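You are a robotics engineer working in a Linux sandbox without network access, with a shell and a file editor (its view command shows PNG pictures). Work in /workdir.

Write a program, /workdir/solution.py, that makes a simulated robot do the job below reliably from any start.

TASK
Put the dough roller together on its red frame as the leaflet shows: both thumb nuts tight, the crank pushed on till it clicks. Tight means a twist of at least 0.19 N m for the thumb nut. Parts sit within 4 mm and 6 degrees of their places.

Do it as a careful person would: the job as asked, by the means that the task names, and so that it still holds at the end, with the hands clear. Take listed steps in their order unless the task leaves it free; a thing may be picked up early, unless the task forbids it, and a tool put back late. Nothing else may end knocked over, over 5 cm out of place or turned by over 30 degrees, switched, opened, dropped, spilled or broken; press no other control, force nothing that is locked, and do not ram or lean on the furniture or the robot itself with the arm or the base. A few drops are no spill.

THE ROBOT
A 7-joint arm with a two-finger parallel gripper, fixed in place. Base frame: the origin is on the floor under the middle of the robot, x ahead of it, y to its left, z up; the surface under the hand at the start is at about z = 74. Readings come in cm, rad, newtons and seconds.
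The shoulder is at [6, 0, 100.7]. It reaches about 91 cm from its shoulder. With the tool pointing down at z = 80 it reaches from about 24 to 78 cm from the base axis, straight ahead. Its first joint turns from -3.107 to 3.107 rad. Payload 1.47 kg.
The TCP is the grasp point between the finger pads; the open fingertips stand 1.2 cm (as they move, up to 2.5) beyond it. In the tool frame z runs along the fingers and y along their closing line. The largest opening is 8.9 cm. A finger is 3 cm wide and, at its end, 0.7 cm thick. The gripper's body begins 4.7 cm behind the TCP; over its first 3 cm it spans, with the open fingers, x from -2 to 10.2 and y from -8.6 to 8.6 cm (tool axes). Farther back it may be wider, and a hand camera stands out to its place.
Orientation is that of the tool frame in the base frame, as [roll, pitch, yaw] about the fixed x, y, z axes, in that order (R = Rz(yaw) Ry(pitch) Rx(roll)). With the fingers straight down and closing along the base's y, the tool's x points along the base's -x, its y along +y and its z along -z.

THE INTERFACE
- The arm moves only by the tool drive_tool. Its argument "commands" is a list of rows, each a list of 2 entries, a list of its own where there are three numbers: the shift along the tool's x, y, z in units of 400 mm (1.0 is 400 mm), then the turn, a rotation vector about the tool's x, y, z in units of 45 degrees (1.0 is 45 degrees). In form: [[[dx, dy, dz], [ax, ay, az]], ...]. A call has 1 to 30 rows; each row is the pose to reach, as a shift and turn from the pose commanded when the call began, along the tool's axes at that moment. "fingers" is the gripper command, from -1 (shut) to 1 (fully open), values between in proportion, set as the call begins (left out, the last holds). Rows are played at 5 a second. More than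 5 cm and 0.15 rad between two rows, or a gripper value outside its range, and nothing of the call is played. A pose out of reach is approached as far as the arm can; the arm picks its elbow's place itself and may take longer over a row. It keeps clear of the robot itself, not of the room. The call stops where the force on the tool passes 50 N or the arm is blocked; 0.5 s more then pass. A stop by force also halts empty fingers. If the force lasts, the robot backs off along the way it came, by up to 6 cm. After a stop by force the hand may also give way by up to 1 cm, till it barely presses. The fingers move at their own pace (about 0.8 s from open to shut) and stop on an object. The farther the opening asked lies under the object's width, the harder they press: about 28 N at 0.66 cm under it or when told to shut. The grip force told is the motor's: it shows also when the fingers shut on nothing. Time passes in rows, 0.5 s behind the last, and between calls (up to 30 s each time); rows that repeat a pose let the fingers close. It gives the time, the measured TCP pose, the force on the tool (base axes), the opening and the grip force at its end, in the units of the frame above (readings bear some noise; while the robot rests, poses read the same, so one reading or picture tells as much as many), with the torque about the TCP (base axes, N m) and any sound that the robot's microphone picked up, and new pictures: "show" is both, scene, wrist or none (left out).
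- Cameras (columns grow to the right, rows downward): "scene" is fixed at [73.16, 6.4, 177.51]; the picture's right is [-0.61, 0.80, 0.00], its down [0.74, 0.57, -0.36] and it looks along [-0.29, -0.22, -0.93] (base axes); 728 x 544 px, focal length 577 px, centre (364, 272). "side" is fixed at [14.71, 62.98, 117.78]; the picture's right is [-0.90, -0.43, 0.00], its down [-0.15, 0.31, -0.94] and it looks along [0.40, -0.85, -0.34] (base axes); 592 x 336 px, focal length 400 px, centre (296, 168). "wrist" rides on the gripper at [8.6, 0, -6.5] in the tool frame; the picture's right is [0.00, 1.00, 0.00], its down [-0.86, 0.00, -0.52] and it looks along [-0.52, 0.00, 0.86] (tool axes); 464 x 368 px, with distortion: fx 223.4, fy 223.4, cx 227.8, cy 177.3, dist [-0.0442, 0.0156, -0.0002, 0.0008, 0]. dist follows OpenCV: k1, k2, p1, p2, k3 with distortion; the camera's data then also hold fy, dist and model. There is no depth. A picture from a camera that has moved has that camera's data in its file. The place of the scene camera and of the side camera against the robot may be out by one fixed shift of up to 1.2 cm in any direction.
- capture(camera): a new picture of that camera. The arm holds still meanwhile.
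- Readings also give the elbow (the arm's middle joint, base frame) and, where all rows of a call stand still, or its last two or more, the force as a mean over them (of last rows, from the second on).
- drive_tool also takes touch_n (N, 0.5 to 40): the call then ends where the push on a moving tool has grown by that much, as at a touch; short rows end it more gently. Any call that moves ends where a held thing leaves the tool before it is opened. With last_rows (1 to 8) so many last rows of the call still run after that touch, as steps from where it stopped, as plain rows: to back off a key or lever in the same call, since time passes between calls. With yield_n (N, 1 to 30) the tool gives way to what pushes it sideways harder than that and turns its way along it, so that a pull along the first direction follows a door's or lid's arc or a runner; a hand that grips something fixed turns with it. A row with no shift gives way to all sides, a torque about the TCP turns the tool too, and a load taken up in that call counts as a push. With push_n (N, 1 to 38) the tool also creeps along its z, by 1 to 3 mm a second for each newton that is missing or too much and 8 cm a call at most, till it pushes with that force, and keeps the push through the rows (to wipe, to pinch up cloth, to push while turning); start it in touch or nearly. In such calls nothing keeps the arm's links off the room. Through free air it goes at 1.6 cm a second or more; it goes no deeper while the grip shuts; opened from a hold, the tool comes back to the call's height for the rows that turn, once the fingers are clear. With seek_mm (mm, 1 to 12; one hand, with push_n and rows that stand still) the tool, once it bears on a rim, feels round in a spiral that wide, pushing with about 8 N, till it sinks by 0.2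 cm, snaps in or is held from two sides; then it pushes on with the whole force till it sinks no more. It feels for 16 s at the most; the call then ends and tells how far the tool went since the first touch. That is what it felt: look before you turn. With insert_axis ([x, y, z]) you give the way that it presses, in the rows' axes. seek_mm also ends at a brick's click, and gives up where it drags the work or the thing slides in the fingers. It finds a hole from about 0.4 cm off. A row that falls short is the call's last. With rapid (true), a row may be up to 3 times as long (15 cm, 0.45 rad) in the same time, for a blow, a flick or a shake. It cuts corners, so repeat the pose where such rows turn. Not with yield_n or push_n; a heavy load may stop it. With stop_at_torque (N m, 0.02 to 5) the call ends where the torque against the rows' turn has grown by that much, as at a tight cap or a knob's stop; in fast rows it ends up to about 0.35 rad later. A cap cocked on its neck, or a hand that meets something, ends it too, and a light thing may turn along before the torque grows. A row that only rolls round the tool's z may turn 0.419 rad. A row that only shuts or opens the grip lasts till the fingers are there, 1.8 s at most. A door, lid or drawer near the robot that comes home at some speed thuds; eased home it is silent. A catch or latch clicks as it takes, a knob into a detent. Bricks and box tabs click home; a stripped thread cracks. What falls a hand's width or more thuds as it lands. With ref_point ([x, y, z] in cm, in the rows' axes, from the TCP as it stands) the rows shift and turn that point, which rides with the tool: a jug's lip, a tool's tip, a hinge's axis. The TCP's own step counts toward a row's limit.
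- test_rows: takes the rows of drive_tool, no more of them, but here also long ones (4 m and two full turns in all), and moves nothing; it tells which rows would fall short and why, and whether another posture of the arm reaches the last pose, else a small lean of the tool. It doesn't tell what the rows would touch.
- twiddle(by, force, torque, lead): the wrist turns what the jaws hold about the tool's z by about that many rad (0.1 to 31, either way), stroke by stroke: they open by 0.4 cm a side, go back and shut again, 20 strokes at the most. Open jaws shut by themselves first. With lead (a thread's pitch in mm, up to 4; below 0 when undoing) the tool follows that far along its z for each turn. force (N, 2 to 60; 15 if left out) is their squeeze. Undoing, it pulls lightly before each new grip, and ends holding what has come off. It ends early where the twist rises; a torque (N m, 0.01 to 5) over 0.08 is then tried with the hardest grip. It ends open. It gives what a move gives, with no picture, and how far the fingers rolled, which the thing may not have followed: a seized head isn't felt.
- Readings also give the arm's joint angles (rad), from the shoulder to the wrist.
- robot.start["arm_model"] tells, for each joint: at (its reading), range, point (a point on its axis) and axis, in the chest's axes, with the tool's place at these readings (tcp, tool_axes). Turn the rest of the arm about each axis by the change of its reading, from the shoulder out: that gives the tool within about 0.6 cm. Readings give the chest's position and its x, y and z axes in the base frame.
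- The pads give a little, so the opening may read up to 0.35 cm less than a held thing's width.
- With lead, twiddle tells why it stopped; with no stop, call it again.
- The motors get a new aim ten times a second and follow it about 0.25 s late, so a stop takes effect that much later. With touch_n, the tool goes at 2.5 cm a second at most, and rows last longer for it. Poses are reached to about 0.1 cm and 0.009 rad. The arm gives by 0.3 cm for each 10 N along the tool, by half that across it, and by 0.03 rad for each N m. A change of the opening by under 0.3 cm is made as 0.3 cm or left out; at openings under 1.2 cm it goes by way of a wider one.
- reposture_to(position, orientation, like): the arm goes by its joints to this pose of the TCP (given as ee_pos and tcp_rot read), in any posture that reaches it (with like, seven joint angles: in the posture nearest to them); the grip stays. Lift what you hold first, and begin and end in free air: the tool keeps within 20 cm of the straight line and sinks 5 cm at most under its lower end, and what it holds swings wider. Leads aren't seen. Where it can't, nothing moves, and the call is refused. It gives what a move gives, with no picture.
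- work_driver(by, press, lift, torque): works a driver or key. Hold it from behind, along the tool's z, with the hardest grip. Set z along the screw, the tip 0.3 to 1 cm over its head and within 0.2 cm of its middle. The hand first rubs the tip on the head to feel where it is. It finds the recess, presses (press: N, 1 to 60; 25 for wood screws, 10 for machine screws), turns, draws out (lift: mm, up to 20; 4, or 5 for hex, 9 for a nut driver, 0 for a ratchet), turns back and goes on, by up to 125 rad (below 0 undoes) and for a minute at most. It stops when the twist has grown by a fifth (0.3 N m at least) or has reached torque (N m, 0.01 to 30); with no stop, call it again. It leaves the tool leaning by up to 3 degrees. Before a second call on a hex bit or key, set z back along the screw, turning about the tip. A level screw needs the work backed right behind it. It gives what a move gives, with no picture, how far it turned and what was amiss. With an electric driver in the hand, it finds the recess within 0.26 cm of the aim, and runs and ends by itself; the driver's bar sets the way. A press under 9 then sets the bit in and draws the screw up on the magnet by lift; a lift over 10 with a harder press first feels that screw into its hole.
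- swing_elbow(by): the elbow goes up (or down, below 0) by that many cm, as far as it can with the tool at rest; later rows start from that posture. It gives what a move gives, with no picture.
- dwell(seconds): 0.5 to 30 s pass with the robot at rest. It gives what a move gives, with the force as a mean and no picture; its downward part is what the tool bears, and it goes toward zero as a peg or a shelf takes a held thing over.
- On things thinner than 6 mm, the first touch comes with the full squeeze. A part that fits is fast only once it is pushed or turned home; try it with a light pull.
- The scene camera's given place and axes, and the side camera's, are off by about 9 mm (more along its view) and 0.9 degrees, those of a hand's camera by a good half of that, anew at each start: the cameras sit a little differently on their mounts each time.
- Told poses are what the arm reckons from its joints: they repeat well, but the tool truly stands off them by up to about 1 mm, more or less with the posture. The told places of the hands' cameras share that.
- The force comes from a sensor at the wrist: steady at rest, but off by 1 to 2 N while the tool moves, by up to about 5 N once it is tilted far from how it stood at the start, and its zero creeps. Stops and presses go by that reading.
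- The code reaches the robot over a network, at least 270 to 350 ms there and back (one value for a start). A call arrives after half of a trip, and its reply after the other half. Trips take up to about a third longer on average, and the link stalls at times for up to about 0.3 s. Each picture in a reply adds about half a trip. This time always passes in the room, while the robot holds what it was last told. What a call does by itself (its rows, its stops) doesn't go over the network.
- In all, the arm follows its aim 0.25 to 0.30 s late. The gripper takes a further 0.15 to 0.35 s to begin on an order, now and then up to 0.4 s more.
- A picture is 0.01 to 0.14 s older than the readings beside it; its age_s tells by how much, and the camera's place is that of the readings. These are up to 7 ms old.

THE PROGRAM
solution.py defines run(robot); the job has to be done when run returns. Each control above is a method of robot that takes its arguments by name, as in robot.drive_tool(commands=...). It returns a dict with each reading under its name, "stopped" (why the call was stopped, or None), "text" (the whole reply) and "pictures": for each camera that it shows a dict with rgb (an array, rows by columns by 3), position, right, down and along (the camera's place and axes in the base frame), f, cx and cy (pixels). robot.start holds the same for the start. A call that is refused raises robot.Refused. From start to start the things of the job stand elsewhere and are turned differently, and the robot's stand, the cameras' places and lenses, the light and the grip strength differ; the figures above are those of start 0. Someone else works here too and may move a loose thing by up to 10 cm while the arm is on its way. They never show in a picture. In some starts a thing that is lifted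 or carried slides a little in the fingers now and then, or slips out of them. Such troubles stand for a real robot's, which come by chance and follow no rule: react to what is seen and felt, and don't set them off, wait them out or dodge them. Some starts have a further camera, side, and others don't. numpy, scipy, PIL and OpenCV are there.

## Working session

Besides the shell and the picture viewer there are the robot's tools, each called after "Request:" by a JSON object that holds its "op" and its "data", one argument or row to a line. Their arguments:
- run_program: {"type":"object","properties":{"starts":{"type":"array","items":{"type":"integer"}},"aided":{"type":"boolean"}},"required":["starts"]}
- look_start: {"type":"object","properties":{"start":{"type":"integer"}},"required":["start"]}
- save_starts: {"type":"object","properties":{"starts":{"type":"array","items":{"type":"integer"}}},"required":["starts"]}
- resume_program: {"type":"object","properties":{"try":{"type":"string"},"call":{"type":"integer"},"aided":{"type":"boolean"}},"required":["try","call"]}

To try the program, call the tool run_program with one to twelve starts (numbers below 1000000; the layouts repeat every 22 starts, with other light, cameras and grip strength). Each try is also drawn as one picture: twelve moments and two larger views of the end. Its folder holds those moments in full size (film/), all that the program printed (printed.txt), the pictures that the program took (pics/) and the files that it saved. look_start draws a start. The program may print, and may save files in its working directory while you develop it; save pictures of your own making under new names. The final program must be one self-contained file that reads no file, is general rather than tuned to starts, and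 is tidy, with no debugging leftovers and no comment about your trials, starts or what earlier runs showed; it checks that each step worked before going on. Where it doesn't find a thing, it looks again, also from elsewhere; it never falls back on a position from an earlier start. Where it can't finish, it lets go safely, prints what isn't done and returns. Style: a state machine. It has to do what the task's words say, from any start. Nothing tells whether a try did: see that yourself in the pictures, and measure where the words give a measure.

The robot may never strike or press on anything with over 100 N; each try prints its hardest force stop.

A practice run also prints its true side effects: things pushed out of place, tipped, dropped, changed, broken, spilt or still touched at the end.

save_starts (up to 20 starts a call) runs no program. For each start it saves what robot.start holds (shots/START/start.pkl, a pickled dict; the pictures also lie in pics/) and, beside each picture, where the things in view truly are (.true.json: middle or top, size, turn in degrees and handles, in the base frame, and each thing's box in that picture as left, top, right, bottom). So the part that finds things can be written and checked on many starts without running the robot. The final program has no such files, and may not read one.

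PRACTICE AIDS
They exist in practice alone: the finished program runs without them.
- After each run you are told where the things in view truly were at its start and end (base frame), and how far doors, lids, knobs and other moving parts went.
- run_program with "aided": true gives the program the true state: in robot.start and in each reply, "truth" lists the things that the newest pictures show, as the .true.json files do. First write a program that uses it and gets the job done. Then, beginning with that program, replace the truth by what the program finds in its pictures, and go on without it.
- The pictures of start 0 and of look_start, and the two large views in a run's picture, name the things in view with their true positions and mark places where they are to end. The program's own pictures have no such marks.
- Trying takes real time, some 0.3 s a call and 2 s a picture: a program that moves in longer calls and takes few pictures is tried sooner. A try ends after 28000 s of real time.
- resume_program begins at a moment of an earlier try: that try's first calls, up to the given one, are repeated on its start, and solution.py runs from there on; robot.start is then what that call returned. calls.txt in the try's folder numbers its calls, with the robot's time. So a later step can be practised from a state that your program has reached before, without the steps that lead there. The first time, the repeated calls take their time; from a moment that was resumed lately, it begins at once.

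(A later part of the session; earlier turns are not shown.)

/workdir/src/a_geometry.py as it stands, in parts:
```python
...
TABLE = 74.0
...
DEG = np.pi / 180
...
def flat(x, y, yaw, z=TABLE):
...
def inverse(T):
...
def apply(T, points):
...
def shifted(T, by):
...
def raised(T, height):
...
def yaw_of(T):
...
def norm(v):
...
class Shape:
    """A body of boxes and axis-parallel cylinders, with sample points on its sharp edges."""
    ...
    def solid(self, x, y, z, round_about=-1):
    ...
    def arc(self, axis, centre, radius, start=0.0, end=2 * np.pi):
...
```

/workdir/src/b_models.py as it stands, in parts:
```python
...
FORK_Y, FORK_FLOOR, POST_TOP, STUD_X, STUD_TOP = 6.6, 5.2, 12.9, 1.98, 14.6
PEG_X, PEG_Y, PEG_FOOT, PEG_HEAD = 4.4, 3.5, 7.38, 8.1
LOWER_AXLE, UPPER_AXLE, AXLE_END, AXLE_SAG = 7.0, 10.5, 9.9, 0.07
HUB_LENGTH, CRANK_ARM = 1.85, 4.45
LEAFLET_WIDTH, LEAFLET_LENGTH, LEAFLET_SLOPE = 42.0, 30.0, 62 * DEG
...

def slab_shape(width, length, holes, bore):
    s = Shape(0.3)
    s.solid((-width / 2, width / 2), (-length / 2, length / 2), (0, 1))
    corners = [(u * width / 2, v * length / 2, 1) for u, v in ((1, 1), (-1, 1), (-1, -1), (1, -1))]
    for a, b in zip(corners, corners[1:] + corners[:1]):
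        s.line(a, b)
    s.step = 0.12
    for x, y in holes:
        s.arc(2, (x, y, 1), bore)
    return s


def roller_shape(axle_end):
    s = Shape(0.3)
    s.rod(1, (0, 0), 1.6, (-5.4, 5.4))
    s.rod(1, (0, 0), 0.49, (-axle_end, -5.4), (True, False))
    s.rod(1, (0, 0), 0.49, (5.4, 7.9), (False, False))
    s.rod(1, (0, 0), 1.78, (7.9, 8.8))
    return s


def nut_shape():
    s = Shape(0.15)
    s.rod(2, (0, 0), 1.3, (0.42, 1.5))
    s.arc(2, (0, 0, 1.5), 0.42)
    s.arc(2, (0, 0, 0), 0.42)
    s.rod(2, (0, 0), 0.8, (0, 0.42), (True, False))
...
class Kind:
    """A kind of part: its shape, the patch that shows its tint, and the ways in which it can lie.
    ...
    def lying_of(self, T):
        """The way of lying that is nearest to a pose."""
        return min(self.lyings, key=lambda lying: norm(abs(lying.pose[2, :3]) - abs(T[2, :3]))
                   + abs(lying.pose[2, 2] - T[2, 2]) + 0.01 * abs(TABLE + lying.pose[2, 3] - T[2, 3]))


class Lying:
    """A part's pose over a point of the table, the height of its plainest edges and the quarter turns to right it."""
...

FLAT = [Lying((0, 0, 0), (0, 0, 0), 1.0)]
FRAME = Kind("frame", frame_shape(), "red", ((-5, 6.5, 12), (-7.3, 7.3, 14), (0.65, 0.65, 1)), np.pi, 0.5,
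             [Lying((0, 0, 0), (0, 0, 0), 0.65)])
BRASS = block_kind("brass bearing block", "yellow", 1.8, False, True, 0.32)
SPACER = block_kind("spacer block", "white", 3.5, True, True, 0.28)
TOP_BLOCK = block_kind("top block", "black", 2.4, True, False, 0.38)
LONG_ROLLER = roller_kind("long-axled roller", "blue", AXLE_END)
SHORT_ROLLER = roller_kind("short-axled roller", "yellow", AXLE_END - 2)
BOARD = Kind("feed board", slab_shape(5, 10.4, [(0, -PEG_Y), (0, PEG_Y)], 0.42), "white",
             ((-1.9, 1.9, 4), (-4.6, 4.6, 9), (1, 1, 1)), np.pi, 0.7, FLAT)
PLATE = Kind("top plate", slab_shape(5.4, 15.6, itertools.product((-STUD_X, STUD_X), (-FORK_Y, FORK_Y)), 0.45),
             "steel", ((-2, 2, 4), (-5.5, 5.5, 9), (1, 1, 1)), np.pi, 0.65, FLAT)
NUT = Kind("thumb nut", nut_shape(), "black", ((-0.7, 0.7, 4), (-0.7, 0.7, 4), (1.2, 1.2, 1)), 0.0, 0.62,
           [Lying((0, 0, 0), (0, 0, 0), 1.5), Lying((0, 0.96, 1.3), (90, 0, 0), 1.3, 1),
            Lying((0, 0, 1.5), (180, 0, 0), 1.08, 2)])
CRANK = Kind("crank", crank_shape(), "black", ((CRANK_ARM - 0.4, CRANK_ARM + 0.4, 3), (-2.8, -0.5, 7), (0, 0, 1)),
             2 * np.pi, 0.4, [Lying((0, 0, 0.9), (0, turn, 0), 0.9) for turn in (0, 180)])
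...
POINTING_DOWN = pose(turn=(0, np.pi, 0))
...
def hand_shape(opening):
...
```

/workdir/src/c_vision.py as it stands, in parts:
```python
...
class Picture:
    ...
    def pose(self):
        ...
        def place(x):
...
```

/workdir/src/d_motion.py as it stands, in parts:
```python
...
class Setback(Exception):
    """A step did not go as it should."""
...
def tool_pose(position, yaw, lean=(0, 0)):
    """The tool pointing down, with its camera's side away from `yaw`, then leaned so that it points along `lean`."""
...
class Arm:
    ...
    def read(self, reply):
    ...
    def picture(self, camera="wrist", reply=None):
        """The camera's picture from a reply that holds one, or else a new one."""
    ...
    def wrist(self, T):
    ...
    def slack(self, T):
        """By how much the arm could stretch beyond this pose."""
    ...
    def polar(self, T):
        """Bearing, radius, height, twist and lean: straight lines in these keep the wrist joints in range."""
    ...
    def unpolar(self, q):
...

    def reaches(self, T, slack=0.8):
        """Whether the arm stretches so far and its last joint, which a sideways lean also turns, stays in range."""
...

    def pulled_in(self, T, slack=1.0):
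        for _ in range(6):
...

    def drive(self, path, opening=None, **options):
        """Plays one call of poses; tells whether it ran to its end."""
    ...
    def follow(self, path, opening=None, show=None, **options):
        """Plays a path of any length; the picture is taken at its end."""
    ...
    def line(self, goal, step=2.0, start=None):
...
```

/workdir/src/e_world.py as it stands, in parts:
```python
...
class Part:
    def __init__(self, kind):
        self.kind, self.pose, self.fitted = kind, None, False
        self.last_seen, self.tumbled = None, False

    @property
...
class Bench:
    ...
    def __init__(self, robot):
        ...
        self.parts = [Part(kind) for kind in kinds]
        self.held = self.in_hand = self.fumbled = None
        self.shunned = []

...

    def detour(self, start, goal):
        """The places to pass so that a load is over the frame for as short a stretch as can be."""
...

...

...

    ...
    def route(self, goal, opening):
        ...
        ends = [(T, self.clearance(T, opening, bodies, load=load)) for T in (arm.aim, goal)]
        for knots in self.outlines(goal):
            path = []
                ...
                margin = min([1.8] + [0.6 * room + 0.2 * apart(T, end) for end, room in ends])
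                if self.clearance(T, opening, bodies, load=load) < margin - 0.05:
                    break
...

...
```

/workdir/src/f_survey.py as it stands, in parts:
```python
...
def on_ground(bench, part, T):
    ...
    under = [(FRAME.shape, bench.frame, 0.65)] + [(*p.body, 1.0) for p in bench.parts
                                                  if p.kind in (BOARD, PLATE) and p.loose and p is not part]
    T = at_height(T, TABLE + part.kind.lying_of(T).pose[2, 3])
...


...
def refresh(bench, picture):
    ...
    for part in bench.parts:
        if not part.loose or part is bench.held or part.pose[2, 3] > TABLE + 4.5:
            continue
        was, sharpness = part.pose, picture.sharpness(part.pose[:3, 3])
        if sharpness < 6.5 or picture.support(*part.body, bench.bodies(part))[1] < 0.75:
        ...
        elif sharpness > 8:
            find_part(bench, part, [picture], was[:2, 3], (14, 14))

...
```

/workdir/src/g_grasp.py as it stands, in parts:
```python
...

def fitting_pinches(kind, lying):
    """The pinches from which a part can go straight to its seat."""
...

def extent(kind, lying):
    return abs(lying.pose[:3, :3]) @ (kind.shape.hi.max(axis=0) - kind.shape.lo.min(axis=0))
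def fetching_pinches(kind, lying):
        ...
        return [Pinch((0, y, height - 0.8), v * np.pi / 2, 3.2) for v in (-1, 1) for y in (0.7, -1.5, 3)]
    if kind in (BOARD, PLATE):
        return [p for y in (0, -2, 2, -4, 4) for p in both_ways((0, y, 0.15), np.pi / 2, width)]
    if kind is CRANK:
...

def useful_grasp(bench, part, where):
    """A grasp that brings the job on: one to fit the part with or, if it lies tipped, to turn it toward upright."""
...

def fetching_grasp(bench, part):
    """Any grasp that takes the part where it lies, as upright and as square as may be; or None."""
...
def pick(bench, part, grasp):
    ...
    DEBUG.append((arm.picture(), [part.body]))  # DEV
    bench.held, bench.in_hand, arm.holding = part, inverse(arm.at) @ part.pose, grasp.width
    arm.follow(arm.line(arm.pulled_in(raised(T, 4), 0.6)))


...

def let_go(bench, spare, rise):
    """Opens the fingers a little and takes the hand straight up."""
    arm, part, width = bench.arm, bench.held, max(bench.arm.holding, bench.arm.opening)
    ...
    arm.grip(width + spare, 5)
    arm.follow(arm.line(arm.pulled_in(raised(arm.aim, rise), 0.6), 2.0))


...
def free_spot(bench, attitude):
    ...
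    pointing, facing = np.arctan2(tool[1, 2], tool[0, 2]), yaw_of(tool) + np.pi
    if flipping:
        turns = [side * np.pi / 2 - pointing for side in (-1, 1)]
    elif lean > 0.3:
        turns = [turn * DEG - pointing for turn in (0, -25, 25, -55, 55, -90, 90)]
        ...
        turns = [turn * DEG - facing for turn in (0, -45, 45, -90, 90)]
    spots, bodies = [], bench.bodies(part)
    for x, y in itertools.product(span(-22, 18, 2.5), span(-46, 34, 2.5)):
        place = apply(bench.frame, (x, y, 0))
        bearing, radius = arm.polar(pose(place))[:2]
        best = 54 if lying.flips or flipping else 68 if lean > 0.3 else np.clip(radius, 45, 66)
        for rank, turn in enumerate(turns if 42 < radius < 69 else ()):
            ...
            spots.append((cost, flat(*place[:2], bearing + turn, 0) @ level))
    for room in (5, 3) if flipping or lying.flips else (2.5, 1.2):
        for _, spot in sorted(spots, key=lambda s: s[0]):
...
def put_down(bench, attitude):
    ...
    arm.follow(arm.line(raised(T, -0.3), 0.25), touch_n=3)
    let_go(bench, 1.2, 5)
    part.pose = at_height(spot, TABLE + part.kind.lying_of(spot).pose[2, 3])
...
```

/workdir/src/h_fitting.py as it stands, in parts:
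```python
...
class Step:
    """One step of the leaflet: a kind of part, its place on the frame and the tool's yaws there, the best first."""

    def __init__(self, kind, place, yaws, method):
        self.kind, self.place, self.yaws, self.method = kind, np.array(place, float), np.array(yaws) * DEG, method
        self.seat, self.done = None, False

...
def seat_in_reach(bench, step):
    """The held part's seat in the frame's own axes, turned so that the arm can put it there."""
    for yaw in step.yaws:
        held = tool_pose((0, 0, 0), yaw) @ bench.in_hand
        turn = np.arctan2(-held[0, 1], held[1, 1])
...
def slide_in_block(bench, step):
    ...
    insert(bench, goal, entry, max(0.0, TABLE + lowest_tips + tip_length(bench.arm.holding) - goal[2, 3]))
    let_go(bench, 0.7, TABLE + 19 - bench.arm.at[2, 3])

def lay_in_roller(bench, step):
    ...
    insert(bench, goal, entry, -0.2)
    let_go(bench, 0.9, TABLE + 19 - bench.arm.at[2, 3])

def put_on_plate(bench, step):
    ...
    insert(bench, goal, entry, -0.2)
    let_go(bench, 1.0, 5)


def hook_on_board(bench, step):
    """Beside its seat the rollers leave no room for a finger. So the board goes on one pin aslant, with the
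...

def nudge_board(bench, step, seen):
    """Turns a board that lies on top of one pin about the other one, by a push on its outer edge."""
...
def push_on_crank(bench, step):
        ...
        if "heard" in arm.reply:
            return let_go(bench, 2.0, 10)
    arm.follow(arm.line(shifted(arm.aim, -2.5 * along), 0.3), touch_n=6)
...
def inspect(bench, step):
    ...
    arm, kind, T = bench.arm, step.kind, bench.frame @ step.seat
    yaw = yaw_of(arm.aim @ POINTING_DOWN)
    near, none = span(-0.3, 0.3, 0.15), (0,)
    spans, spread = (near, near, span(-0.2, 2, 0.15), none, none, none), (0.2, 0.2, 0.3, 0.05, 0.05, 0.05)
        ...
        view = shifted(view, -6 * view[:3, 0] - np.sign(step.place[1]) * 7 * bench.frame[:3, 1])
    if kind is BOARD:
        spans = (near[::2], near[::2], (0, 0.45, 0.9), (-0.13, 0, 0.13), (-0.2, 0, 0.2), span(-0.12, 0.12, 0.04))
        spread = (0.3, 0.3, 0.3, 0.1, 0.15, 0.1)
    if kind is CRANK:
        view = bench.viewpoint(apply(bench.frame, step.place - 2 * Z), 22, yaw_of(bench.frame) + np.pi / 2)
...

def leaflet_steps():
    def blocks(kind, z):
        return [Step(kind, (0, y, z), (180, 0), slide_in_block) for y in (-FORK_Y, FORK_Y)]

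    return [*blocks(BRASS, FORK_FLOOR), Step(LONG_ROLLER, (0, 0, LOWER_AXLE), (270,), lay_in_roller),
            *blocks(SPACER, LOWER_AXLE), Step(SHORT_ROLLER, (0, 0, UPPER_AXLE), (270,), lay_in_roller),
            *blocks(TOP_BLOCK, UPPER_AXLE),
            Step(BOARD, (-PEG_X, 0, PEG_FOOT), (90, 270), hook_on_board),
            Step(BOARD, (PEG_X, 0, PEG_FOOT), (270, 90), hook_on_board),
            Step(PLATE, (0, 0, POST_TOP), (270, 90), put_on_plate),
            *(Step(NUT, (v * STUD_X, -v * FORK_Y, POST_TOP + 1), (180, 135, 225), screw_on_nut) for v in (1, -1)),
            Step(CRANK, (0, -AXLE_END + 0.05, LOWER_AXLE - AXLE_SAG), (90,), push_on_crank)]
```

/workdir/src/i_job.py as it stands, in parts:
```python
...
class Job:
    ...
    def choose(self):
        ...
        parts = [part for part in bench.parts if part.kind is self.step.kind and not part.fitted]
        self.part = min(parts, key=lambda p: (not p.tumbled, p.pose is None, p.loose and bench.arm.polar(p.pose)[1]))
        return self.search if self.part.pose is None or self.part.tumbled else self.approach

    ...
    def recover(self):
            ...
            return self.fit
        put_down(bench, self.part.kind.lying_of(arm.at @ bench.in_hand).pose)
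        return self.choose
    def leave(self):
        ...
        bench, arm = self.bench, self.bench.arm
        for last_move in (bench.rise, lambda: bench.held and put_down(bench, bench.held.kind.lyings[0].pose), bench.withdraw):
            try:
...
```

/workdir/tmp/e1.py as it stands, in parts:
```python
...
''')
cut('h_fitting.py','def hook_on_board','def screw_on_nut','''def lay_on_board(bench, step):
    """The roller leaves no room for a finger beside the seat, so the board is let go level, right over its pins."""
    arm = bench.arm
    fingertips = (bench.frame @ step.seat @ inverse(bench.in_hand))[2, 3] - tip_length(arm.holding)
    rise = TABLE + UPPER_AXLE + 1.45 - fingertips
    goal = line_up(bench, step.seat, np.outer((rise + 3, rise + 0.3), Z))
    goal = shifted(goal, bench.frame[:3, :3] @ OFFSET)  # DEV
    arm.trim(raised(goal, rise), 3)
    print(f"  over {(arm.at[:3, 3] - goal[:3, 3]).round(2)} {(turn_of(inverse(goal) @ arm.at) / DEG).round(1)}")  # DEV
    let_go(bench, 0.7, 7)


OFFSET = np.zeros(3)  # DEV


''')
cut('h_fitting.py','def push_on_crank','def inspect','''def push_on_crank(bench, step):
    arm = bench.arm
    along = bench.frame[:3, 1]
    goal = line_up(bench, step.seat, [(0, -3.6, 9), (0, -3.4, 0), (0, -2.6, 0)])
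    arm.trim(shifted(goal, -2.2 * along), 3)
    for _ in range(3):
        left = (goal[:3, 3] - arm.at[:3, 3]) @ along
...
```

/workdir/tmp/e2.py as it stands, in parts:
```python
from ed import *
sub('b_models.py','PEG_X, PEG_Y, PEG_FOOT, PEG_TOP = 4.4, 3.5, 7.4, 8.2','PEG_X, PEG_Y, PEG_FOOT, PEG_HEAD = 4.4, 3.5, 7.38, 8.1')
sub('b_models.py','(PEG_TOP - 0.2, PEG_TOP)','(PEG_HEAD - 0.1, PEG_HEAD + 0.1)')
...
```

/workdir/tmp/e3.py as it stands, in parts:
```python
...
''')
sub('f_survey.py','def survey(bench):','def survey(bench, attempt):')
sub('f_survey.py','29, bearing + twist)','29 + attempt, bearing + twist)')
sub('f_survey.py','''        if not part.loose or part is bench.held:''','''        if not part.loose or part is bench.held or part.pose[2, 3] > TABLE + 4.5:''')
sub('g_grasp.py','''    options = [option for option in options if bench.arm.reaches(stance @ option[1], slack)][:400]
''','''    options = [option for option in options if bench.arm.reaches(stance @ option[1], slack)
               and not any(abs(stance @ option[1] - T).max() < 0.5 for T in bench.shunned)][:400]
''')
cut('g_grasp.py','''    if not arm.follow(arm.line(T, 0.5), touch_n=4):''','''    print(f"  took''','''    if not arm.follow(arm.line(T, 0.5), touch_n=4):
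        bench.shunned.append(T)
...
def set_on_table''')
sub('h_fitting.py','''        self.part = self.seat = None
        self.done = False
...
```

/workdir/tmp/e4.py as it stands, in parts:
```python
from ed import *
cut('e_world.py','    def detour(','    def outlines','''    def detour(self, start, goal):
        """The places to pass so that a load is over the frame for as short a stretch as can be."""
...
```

View /workdir/start0/pics/000_scene.png

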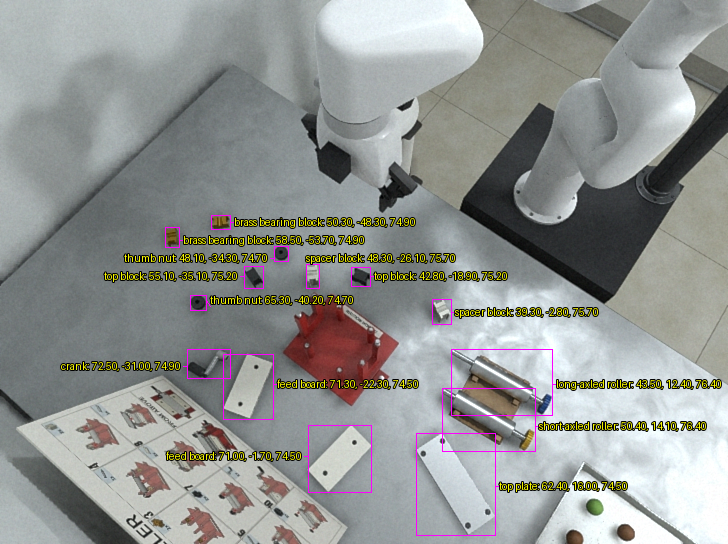

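```bash
cd /workdir; cat > tmp/t16.py <<'E'
exec(open('/workdir/tmp/off.py').read())
from kin import Kin
st=pickle.load(open('/workdir/shots/0/start.pkl','rb')); b=Bench(Fake(st)); arm=b.arm; k=Kin(st)
def track_ik(q,A,B):
    a,c=arm.polar(A),arm.polar(B); ok=True
    for s in np.linspace(0,1,30):
        T=arm.unpolar(a+(c-a)*s); q,o=k.ik(T[:3,3],T[:3,:3],q); ok&=o
    return q,ok
for F in (flat(54,1,0),flat(55,-22,0),flat(65.5,-12,0),flat(52,39.5,45*DEG),flat(62,-4,0)):
  for x in (-5.2,5.2):
    for end in (-1,1):
      for cam in (1,-1):
        p=12*DEG; z=np.array([0,-end*np.cos(p),-np.sin(p)]); xx=np.sign(x)*cam*X
        T=np.eye(4); T[:3,:3]=np.c_[xx,np.cross(z,xx),z]; T[:3,3]=(x,end*6.8,10); T=F@T
        pol=arm.polar(T)
        A=arm.unpolar(np.array([pol[0],50,100,pol[3],0,0])); 
        q,_=k.ik(A[:3,3],A[:3,:3],[pol[0],.2,0,1.7,0,1.25,np.pi-pol[3]])
        q,ok=track_ik(q,A,T); P=k.fk(q)[2]
        print(F[:2,3],x,end,'cam out' if cam>0 else 'cam in ',(pol*[1/DEG,1,1,1/DEG,1/DEG,1/DEG]).round()[[1,3,4,5]],ok,(q/DEG).round()[1:],'slack',round(arm.slack(T),1),arm.reaches(T),'wrist',arm.wrist(T).round(),P[5].round())
E
python3 tmp/t16.py
```

```text
[54.  1.] -5.2 -1 cam out [ 43.   8. -10.  77.] True [ 40.  -2. 106.  54.  99. 117.] slack 17.8 False wrist [ 42. -29.  92.] [ 45. -29.  96.]
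[54.  1.] -5.2 -1 cam in  [ 43. 188. -10.  77.] True [ 40.  -2. 106.  54.  99. -63.] slack 17.8 True wrist [ 42. -29.  92.] [ 45. -29.  96.]
[54.  1.] -5.2 1 cam out [ 44. 350. -14. -77.] True [  42.    1.  102.  -52.  101. -118.] slack 16.5 False wrist [42. 31. 92.] [45. 31. 96.]
[54.  1.] -5.2 1 cam in  [ 44. 170. -14. -77.] True [ 42.   1. 102. -52. 101.  62.] slack 16.5 True wrist [42. 31. 92.] [45. 31. 96.]
[54.  1.] 5.2 -1 cam out [ 54. 186.  -8.  78.] True [ 54.   6.  82.  56.  99. -50.] slack 9.5 True wrist [ 52. -29.  91.] [ 54. -29.  95.]
[54.  1.] 5.2 -1 cam in  [54.  6. -8. 78.] False [ 54.   4.  82.  57. 100. 129.] slack 9.5 False wrist [ 52. -29.  91.] [ 54. -29.  95.]
[54.  1.] 5.2 1 cam out [ 54. 172. -11. -77.] True [ 56.  -6.  78. -54. 101.  49.] slack 8.4 True wrist [52. 31. 92.] [54. 31. 95.]
[54.  1.] 5.2 1 cam in  [ 54. 352. -11. -77.] True [  56.   -6.   78.  -54.  101. -131.] slack 8.4 False wrist [52. 31. 92.] [54. 31. 95.]
[ 55. -22.] -5.2 -1 cam out [ 52.  33. -43.  65.] True [ 82.  11.  31.  41. 128. 139.] slack 0.3 False wrist [ 43. -52.  93.] [ 44. -52.  94.]
[ 55. -22.] -5.2 -1 cam in  [ 52. 213. -43.  65.] True [ 82.  11.  31.  41. 128. -41.] slack 0.3 False wrist [ 43. -52.  93.] [ 44. -52.  94.]
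[ 55. -22.] -5.2 1 cam out [ 46.  19.  26. -74.] False [103. -75. 129.  32.  45. 173.] slack 26.2 False wrist [43.  9. 91.] [42.  9. 88.]
[ 55. -22.] -5.2 1 cam in  [ 46. 199.  26. -74.] True [ 31.   6. 124. -77.  86.  65.] slack 26.2 True wrist [43.  9. 91.] [47.  8. 96.]
[ 55. -22.] 5.2 -1 cam out [ 61. 208. -37.  69.] False [ 93.  63.  22.  -0. 121. -23.] slack -6.1 False wrist [ 53. -52.  92.] [ 49. -48.  92.]
[ 55. -22.] 5.2 -1 cam in  [ 61.  28. -37.  69.] False [ 95.  62.  12.   0. 126. 157.] slack -6.1 False wrist [ 53. -52.  92.] [ 49. -48.  92.]
[ 55. -22.] 5.2 1 cam out [ 56. 196.  21. -75.] True [ 44.  -5. 101. -74.  83.  54.] slack 16.3 True wrist [53.  9. 91.] [56.  8. 95.]
[ 55. -22.] 5.2 1 cam in  [ 56.  16.  21. -75.] False [107. -83. 105.  31.  53. 173.] slack 16.3 False wrist [53.  9. 91.] [53.  9. 88.]
[ 65.5 -12. ] -5.2 -1 cam out [ 57.  19. -26.  74.] True [ 78.  12.  38.  48. 116. 143.] slack 0.8 True wrist [ 53. -42.  92.] [ 54. -42.  94.]
[ 65.5 -12. ] -5.2 -1 cam in  [ 57. 199. -26.  74.] True [ 78.  12.  38.  48. 116. -37.] slack 0.8 True wrist [ 53. -42.  92.] [ 54. -42.  94.]
[ 65.5 -12. ] -5.2 1 cam out [ 55.   5.   7. -78.] False [112. -90.  97.  35.  70. 173.] slack 13.5 False wrist [53. 19. 91.] [53. 19. 88.]
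[ 65.5 -12. ] -5.2 1 cam in  [ 55. 185.   7. -78.] True [ 47.  -5.  94. -65.  90.  52.] slack 13.5 True wrist [53. 19. 91.] [56. 18. 95.]
[ 65.5 -12. ] 5.2 -1 cam out [ 67. 196. -22.  75.] False [ 98.  67.   1.   0. 120. -18.] slack -7.2 False wrist [ 63. -42.  91.] [ 57. -38.  93.]
[ 65.5 -12. ] 5.2 -1 cam in  [ 67.  16. -22.  75.] False [ 97.  67.   8.   0. 117. 162.] slack -7.2 False wrist [ 63. -42.  91.] [ 57. -38.  92.]
[ 65.5 -12. ] 5.2 1 cam out [ 65. 185.   6. -78.] True [ 68. -13.  59. -60.  91.  36.] slack 3.8 True wrist [63. 19. 91.] [65. 18. 94.]
[ 65.5 -12. ] 5.2 1 cam in  [ 65.   5.   6. -78.] False [ 116. -114.   60.   47.   85.  173.] slack 3.8 False wrist [63. 19. 91.] [63. 19. 88.]
[52.  39.5] -5.2 -1 cam out [ 56.  12. -16.  76.] True [ 64.   9.  64.  52. 105. 136.] slack 4.7 False wrist [65.  9. 92.] [66. 11. 94.]
[52.  39.5] -5.2 -1 cam in  [ 56. 192. -16.  76.] True [ 64.   9.  64.  52. 105. -44.] slack 4.7 True wrist [65.  9. 92.] [66. 11. 94.]
[52.  39.5] -5.2 1 cam out [ 55. 358.  -3. -78.] False [  54.    7.   81.  -67.  103. -128.] slack 9.6 False wrist [22. 52. 91.] [24. 54. 95.]
[52.  39.5] -5.2 1 cam in  [ 55. 178.  -3. -78.] True [ 54.  -7.  82. -58.  96.  49.] slack 9.6 True wrist [22. 52. 91.] [24. 53. 95.]
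[52.  39.5] 5.2 -1 cam out [ 67. 190. -13.  77.] False [ 92.  69.  36.  -0.  99. -16.] slack -3.9 False wrist [72. 16. 91.] [68. 15. 92.]
[52.  39.5] 5.2 -1 cam in  [ 67.  10. -13.  77.] False [ 92.  69.  34.  -0. 100. 164.] slack -3.9 False wrist [72. 16. 91.] [68. 15. 92.]
[52.  39.5] 5.2 1 cam out [ 66. 178.  -3. -78.] True [ 83. -15.  31. -55. 102.  27.] slack 0.3 False wrist [29. 60. 91.] [30. 60. 93.]
[52.  39.5] 5.2 1 cam in  [ 66. 358.  -3. -78.] False [  83.   -1.   29.  -68.  106. -152.] slack 0.3 False wrist [29. 60. 91.] [30. 60. 93.]
[62. -4.] -5.2 -1 cam out [ 52.  12. -16.  76.] True [ 55.   6.  79.  52. 103. 129.] slack 8.6 False wrist [ 50. -34.  92.] [ 52. -34.  95.]
[62. -4.] -5.2 -1 cam in  [ 52. 192. -16.  76.] True [ 55.   6.  79.  52. 103. -51.] slack 8.6 True wrist [ 50. -34.  92.] [ 52. -34.  95.]
[62. -4.] -5.2 1 cam out [ 51. 357.  -4. -78.] False [  48.    7.   92.  -64.  102. -123.] slack 13.1 False wrist [50. 26. 91.] [53. 26. 95.]
[62. -4.] -5.2 1 cam in  [ 51. 177.  -4. -78.] True [ 48.  -3.  93. -58.  97.  55.] slack 13.1 True wrist [50. 26. 91.] [52. 26. 95.]
[62. -4.] 5.2 -1 cam out [ 62. 190. -14.  77.] True [ 85.  15.  27.  52. 111. -28.] slack 0.2 False wrist [ 60. -35.  91.] [ 61. -34.  93.]
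[62. -4.] 5.2 -1 cam in  [ 62.  10. -14.  77.] True [ 85.  15.  27.  52. 111. 152.] slack 0.2 False wrist [ 60. -35.  91.] [ 61. -34.  93.]
[62. -4.] 5.2 1 cam out [ 61. 177.  -4. -78.] True [ 66. -11.  60. -57.  98.  39.] slack 4.1 True wrist [60. 27. 91.] [61. 26. 94.]
[62. -4.] 5.2 1 cam in  [ 61. 357.  -4. -78.] False [  66.    1.   60.  -66.  103. -139.] slack 4.1 False wrist [60. 27. 91.] [62. 26. 94.]
```

```bash
cd /workdir; cp -r src tmp/src_drop; cat > tmp/e5.py <<'E'
from ed import *
# models
cut('b_models.py','def slab_shape','def roller_shape','''def slab_shape(width, length, holes, bore):
    s = Shape(0.3)
    s.solid((-width / 2, width / 2), (-length / 2, length / 2), (0, 1))
    corners = [(u * width / 2, v * length / 2, 1) for u, v in ((1, 1), (-1, 1), (-1, -1), (1, -1))]
    for a, b in zip(corners, corners[1:] + corners[:1]):
        s.line(a, b)
    s.step = 0.12
    for x, y in holes:
        s.arc(2, (x, y, 1), bore)
    return s


def board_shape():
    """A slab with the edges of its underside too, since it is also stood on its end."""
    s = slab_shape(5, 10.4, [(0, -PEG_Y), (0, PEG_Y)], 0.42)
    for u, v in itertools.product((-1, 1), repeat=2):
        s.step = 0.15
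        s.line((u * 2.5, v * 5.2, 0), (u * 2.5, v * 5.2, 1))
        s.step = 0.4
        s.line((u * 2.5, v * 5.2, 0), (-v * 2.5, u * 5.2, 0))
    for v in (-1, 1):
        s.arc(2, (0, v * PEG_Y, 0), 0.42)
    return s


''')
sub('b_models.py','''        return min(self.lyings, key=lambda lying: norm(abs(lying.pose[2, :3]) - abs(T[2, :3]))
                   + abs(lying.pose[2, 2] - T[2, 2]) + 0.01 * abs(TABLE + lying.pose[2, 3] - T[2, 3]))''',
'''        return min(self.lyings, key=lambda lying: norm(abs(lying.pose[2, :3]) - abs(T[2, :3]))
                   + abs(lying.pose[2, 2] - T[2, 2]) + 0.01 * abs(lying.pose[2, 1] - T[2, 1])
                   + 0.01 * abs(TABLE + lying.pose[2, 3] - T[2, 3]))''')
cut('b_models.py','BOARD = Kind(','PLATE = Kind','''BOARD = Kind("feed board", board_shape(), "white", ((-1.9, 1.9, 4), (-4.6, 4.6, 9), (0.7, 0.7, 1)), np.pi, 0.65,
             [Lying((0, 0, 0), (0, 0, 0), 1.0, 1)] + [Lying((0, v / 2, 5.2), (v * 90, 0, 0), 10.4) for v in (1, -1)])
''')
sub('b_models.py','FLAT = [Lying((0, 0, 0), (0, 0, 0), 1.0)]\n','')
sub('b_models.py','np.pi, 0.65, FLAT)','np.pi, 0.65, [Lying((0, 0, 0), (0, 0, 0), 1.0)])')
# motion
cut('d_motion.py','    def reaches','    def pulled_in','''    def bend(self, T):
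        """About how far the wrist is bent forward; near zero its joints have to swing widely."""
        _, radius, _, _, outward, _ = self.polar(T)
        return (1.1 * radius - 20) * DEG - 1.45 * outward

    def reaches(self, T, slack=0.8):
        """Whether the arm stretches so far and its last joint, which a sideways lean also turns, stays in range."""
        (_, radius, _, twist, _, sideways), bend = self.polar(T), self.bend(T)
        swing = np.clip(1.15 * np.arctan2(np.sin(sideways) * np.cos(bend), max(np.sin(bend), 0.02)), -1.9, 1.9)
        return radius > 26 and max(abs(twist - np.pi), abs(twist - np.pi + swing)) < 165 * DEG and self.slack(T) > slack

''')
# world
sub('e_world.py','''        self.last_seen, self.tumbled = None, False
''','''        self.last_seen, self.tumbled, self.bound_for = None, False, np.zeros(3)
''')
sub('e_world.py','self.held = self.in_hand = self.fumbled = None','self.held = self.in_hand = self.lay = self.fumbled = None')
sub('e_world.py','''    def detour(self''','''    def headroom(self, T, opening, load):
        """The height over the table of the lowest point of the hand and its load."""
        movers = [(hand_shape(opening), T)] + ([(load[0], T @ load[1])] if load else [])
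        return min(apply(U, shape.points)[:, 2].min() for shape, U in movers) - TABLE

    def detour(self''')
sub('e_world.py','''        for knots in self.outlines(goal):''','''        floor = min([2.0] + [self.headroom(T, opening, load) - 0.3 for T, _ in ends])
        for knots in self.outlines(goal):''')
sub('e_world.py','''                if self.clearance(T, opening, bodies, load=load) < margin - 0.05:''','''                if self.headroom(T, opening, load) < floor or self.clearance(T, opening, bodies, load=load) < margin - 0.05:''')
# survey
sub('f_survey.py','''        if not part.loose or part is bench.held or part.pose[2, 3] > TABLE + 4.5:
            continue
''','''        if not part.loose or part is bench.held:
            continue
        lying = part.kind.lying_of(part.pose)
        if part.pose[2, 3] > TABLE + lying.pose[2, 3] + 2:
            continue
''')
sub('f_survey.py','find_part(bench, part, [picture], was[:2, 3], (14, 14))','find_part(bench, part, [picture], was[:2, 3], (14, 14), lying is not part.kind.lyings[0])')
sub('f_survey.py','if p.kind in (BOARD, PLATE) and p.loose and p is not part]','if p.kind in (BOARD, PLATE) and p.loose and p is not part and p.pose[2, 2] > 0.9]')
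# grasp
cut('g_grasp.py','def fitting_pinches','def extent','''def fitting_options(part, lying):
    """The pinches, with the tool's poses, from which a part can go straight to its seat."""
    kind, height, side = part.kind, lying.pose[2, 3], lying.pose[0, 0]
    if kind is BOARD:
        face = lying.pose[1, 2]
        across, height = (-1.3, 9.35) if part.bound_for[0] > 0 else (0.9, 8.95)
        pinch = Pinch((face * across, 0, height), np.arctan2(0, face), 1.0)
        return [(pinch, pinch.tool(15 * DEG, ahead=0), None, 0.0)]
    if kind in (LONG_ROLLER, SHORT_ROLLER):
        pinches = [Pinch((0, 1.0, height - 0.8), -np.pi / 2, 3.2)]
    else:
        pinches = {BRASS: both_ways((0, 0, 0.6), 0, 1.9), SPACER: both_ways((0, 0, 2.15), 0, 1.9),
                   TOP_BLOCK: both_ways((0, 0, 1.2), 0, 1.9), PLATE: both_ways((0, 0, 0.2), np.pi / 2, 5.4),
                   NUT: all_round((0, 0, 0.4), 2.6), CRANK: [Pinch((side * CRANK_ARM, -1.9, 0.25), np.pi / 2, 1.7)]}[kind]
    return [(pinch, pinch.tool(), None, 0.0) for pinch in pinches]


''')
sub('g_grasp.py','''    if kind in (BOARD, PLATE):
''','''    if kind is BOARD and not lying.flips:
        return both_ways((0, 0, 9.0), 0, 1.0)
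    if kind in (BOARD, PLATE):
''')
cut('g_grasp.py','def useful_grasp','def fetching_grasp','''def righting_options(kind, lying):
    """Leaning pinches from which a tipped part can be turned a quarter toward upright and set down."""
    for pinch in fetching_pinches(kind, lying):
        for lean, roll in ((52 * DEG, -1), (-28 * DEG, 1)):
            axis = pinch.tool()[:3, 1]
            rolled = kind.lying_of(pose(turn=axis * roll * np.pi / 2) @ lying.pose)
            depth = abs(pinch.tool()[:3, 0]) @ extent(kind, lying) / 2 if kind is not NUT or lying.flips == 1 else 1.3
            if rolled.flips < lying.flips and norm(pinch.tip) < 0.3:
                tool = pinch.tool(lean, ahead=depth + 0.2 - 1.5 * np.cos(lean))
                yield pinch, tool, pose(turn=axis * roll * 80 * DEG) @ lying.pose, 0.0


def standing_options():
    """Leaning pinches near the end of a flat board, from which it can be stood on its other end."""
    for lean, (end, standing) in itertools.product((34, 26, 42, -24, -14, -4), zip((1, -1), BOARD.lyings[1:])):
        pinch = Pinch((0, end * 4.0, 0.15), end * np.sign(lean) * np.pi / 2, 5.0)
        yield pinch, pinch.tool(lean * DEG), standing.pose, 0.0


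def useful_grasp(bench, part, where):
    """A grasp that brings the job on: one to fit the part with, or to turn it toward the way it has to lie for that."""
    kind, arm = part.kind, bench.arm
    lying = kind.lying_of(where)
    stance = where @ inverse(lying.pose)
    if lying.flips:
        options = standing_options() if kind is BOARD else righting_options(kind, lying)
        options = [o for o in options if arm.bend(stance @ o[1]) > 8 * DEG and arm.polar(stance @ o[1])[4] > -30 * DEG]
    else:
        options = sorted(fitting_options(part, lying), key=lambda o: abs(arm.polar(stance @ o[1])[3] - np.pi))
    return first_free(bench, part, where, options, 1.2)


''')
sub('g_grasp.py','''    bench.held, bench.in_hand, arm.holding = part, inverse(arm.at) @ part.pose, grasp.width
''','''    bench.held, bench.in_hand, arm.holding = part, inverse(arm.at) @ part.pose, grasp.width
    bench.lay = part.kind.lying_of(part.pose).pose
''')
sub('g_grasp.py','''    if flipping:
        turns = [side * np.pi / 2 - pointing for side in (-1, 1)]
''','''    if flipping or lying.pose is not bench.lay:
        turns = [turn * DEG - pointing for turn in (-90, 90, -70, 70)]
''')
sub('g_grasp.py','best = 54 if lying.flips or flipping else','best = 54 if awkward else')
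sub('g_grasp.py','for room in (5, 3) if flipping or lying.flips else','for room in (5, 3) if awkward else')
sub('g_grasp.py','''    spots, bodies = [], bench.bodies(part)
''','''    spots, bodies, awkward = [], bench.bodies(part), flipping or lying.flips or part.kind is BOARD
''')
sub('g_grasp.py','''def let_go(bench, spare, rise):
    """Opens the fingers a little and takes the hand straight up."""''','''def let_go(bench, spare, *way):
    """Opens the fingers a little and takes the hand away, by these shifts from where it is."""''')
sub('g_grasp.py','''    arm.follow(arm.line(arm.pulled_in(raised(arm.aim, rise), 0.6), 2.0))
''','''    path = [arm.aim]
    for shift in way:
        path += arm.line(arm.pulled_in(shifted(arm.aim, shift), 0.6), 2.0 if shift[2] > 1 else 0.5, path[-1])
    arm.follow(path[1:])
''')
sub('g_grasp.py','let_go(bench, 1.2, 5)','let_go(bench, 1.2, 5 * Z)')
# fitting
cut('h_fitting.py','    """One step','        self.seat, self.done','''    """One step of the leaflet: a kind of part, its place on the frame and the tool's attitudes there, the best first."""

    def __init__(self, kind, place, attitudes, method):
        self.kind, self.place, self.attitudes, self.method = kind, np.array(place, float), attitudes, method
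''')
sub('h_fitting.py','''    for yaw in step.yaws:
        held = tool_pose((0, 0, 0), yaw) @ bench.in_hand''','''    for attitude in step.attitudes:
        held = attitude @ bench.in_hand''')
sub('h_fitting.py','let_go(bench, 0.7, TABLE + 19 - bench.arm.at[2, 3])','let_go(bench, 0.7, (TABLE + 19 - bench.arm.at[2, 3]) * Z)')
sub('h_fitting.py','let_go(bench, 0.9, TABLE + 19 - bench.arm.at[2, 3])','let_go(bench, 0.9, (TABLE + 19 - bench.arm.at[2, 3]) * Z)')
sub('h_fitting.py','let_go(bench, 1.0, 5)','let_go(bench, 1.0, 5 * Z)')
sub('h_fitting.py','let_go(bench, 2.0, 10)','let_go(bench, 2.0, 10 * Z)')
cut('h_fitting.py','def hook_on_board','def nudge_board','''def lay_on_board(bench, step):
    """Beside its seat the rollers leave no room for a finger, so the board is held flat between the fingers by one end.
    It goes on the far pin first, and comes down on the near pin as the fingers open."""
    arm, out = bench.arm, np.sign(step.place[0])
    rim = pose((step.place[0], -PEG_Y - 0.68, PEG_FOOT))
    hooked = rim @ pose(turn=(7 * DEG, 0, 0)) @ inverse(rim) @ shifted(step.seat, -0.05 * Y)
    goal = line_up(bench, hooked, [(out * 3, 0, 7), (out * 3, 0, 1.5)])
    arm.follow(arm.line(raised(goal, 1.3), 0.8), touch_n=4)
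    arm.trim(raised(goal, 1.2), 3)
    lower(bench, goal, -0.05)
    rest, back = arm.aim, -arm.aim[:3, 2]
    free = arm.follow(arm.line(shifted(rest, 0.6 * bench.frame[:3, 1]), 0.1), touch_n=3.5)
    print(f"  pulled {(inverse(bench.frame)[:3, :3] @ (arm.at - goal)[:3, 3]).round(2)} F {arm.force} w {arm.opening} {free}")  # DEV
    if free:
        arm.follow(arm.line(raised(arm.aim, 1.5), 0.5))
        raise Setback("the feed board does not go on its pin")
    arm.drive([rest], show="wrist")
    DEBUG.append((arm.picture(), [(BOARD.shape, arm.at @ bench.in_hand), (FRAME.shape, bench.frame)]))  # DEV
    let_go(bench, 0.8, 2.5 * back, 2.5 * back + 9 * Z)


''')
cut('h_fitting.py','def leaflet_steps',None,'''def leaflet_steps():
    def down(*yaws):
        return [tool_pose((0, 0, 0), yaw * DEG) for yaw in yaws]

    def blocks(kind, z):
        return [Step(kind, (0, y, z), down(180, 0), slide_in_block) for y in (-FORK_Y, FORK_Y)]

    level = [tool_pose((0, 0, 0), np.pi, (0, -np.pi / 2))]
    return [*blocks(BRASS, FORK_FLOOR), Step(LONG_ROLLER, (0, 0, LOWER_AXLE), down(270), lay_in_roller),
            *blocks(SPACER, LOWER_AXLE), Step(SHORT_ROLLER, (0, 0, UPPER_AXLE), down(270), lay_in_roller),
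            *blocks(TOP_BLOCK, UPPER_AXLE),
            *(Step(BOARD, (x, 0, PEG_FOOT), level, lay_on_board) for x in (-PEG_X, PEG_X)),
            Step(PLATE, (0, 0, POST_TOP), down(270, 90), put_on_plate),
            *(Step(NUT, (v * STUD_X, -v * FORK_Y, POST_TOP + 1), down(180, 135, 225), screw_on_nut) for v in (1, -1)),
            Step(CRANK, (0, -AXLE_END - 0.1, LOWER_AXLE - AXLE_SAG), down(90), push_on_crank)]
''')
sub('h_fitting.py','''    yaw = yaw_of(arm.aim @ POINTING_DOWN)
''','''    bearing, _, _, twist, _, _ = arm.polar(arm.aim)
    yaw = bearing + twist
''')
sub('h_fitting.py','''    if kind is BOARD:
        spans''','''    if kind is BOARD:
        view = bench.viewpoint(T[:3, 3] + np.sign(step.place[0]) * 3 * bench.frame[:3, 0], 20, yaw_of(bench.frame) + np.pi)
        view = shifted(view, -6 * bench.frame[:3, 0] * (step.place[0] < 0))
        spans''')
# job
sub('i_job.py','''        self.part = min(parts, key=lambda p: (not p.tumbled, p.pose is None, p.loose and bench.arm.polar(p.pose)[1]))
''','''        if self.part not in parts:
            self.part = min(parts, key=lambda p: (not p.tumbled, p.pose is None, p.loose and bench.arm.polar(p.pose)[1]))
        self.part.bound_for = self.step.place
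''')
sub('i_job.py','put_down(bench, self.part.kind.lying_of(arm.at @ bench.in_hand).pose)','put_down(bench, bench.lay)')
sub('i_job.py','put_down(bench, bench.held.kind.lyings[0].pose)','put_down(bench, bench.lay)')
E
cd tmp && python3 e5.py && cat > t17.py <<'E'
from off import *
# dry run of the board sequence over all layouts, from the true places
from kin import Kin
import builtins
def setup(s):
    st=pickle.load(open(f'/workdir/shots/{s}/start.pkl','rb')); b=Bench(Fake(st)); arm=b.arm
    c=spot_frame([arm.picture('scene'),arm.picture('wrist')]); b.frame=flat(*c,45*DEG if s==16 else 0)
    b.leaflet=b.frame@flat(24,0,0,0)@pose(turn=(0,-LEAFLET_SLOPE,0))
    T=truth(s); used=set()
    for p in b.parts:
        for t in T:
            if t['name']==p.kind.name and tuple(t['centre']) not in used:
                used.add(tuple(t['centre'])); p.pose=flat(*t['centre'][:2],t['turn_deg']*DEG if 'turn_deg' in t else 0)@p.kind.lyings[0].pose; p.t=t; break
    return b,st
if __name__=='__main__':
    b,st=setup(0); print([p.t for p in b.parts][3])
E
python3 t17.py
```

```text
{'name': 'feed board', 'centre': [71.0, -1.7, 74.5], 'size': [10.4, 5.0, 1.0], 'yaw': 173.0, 'tilt': 0, 'foot_top_z': [74.0, 75.0], 'box': [175, 209, 223, 233]}
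```

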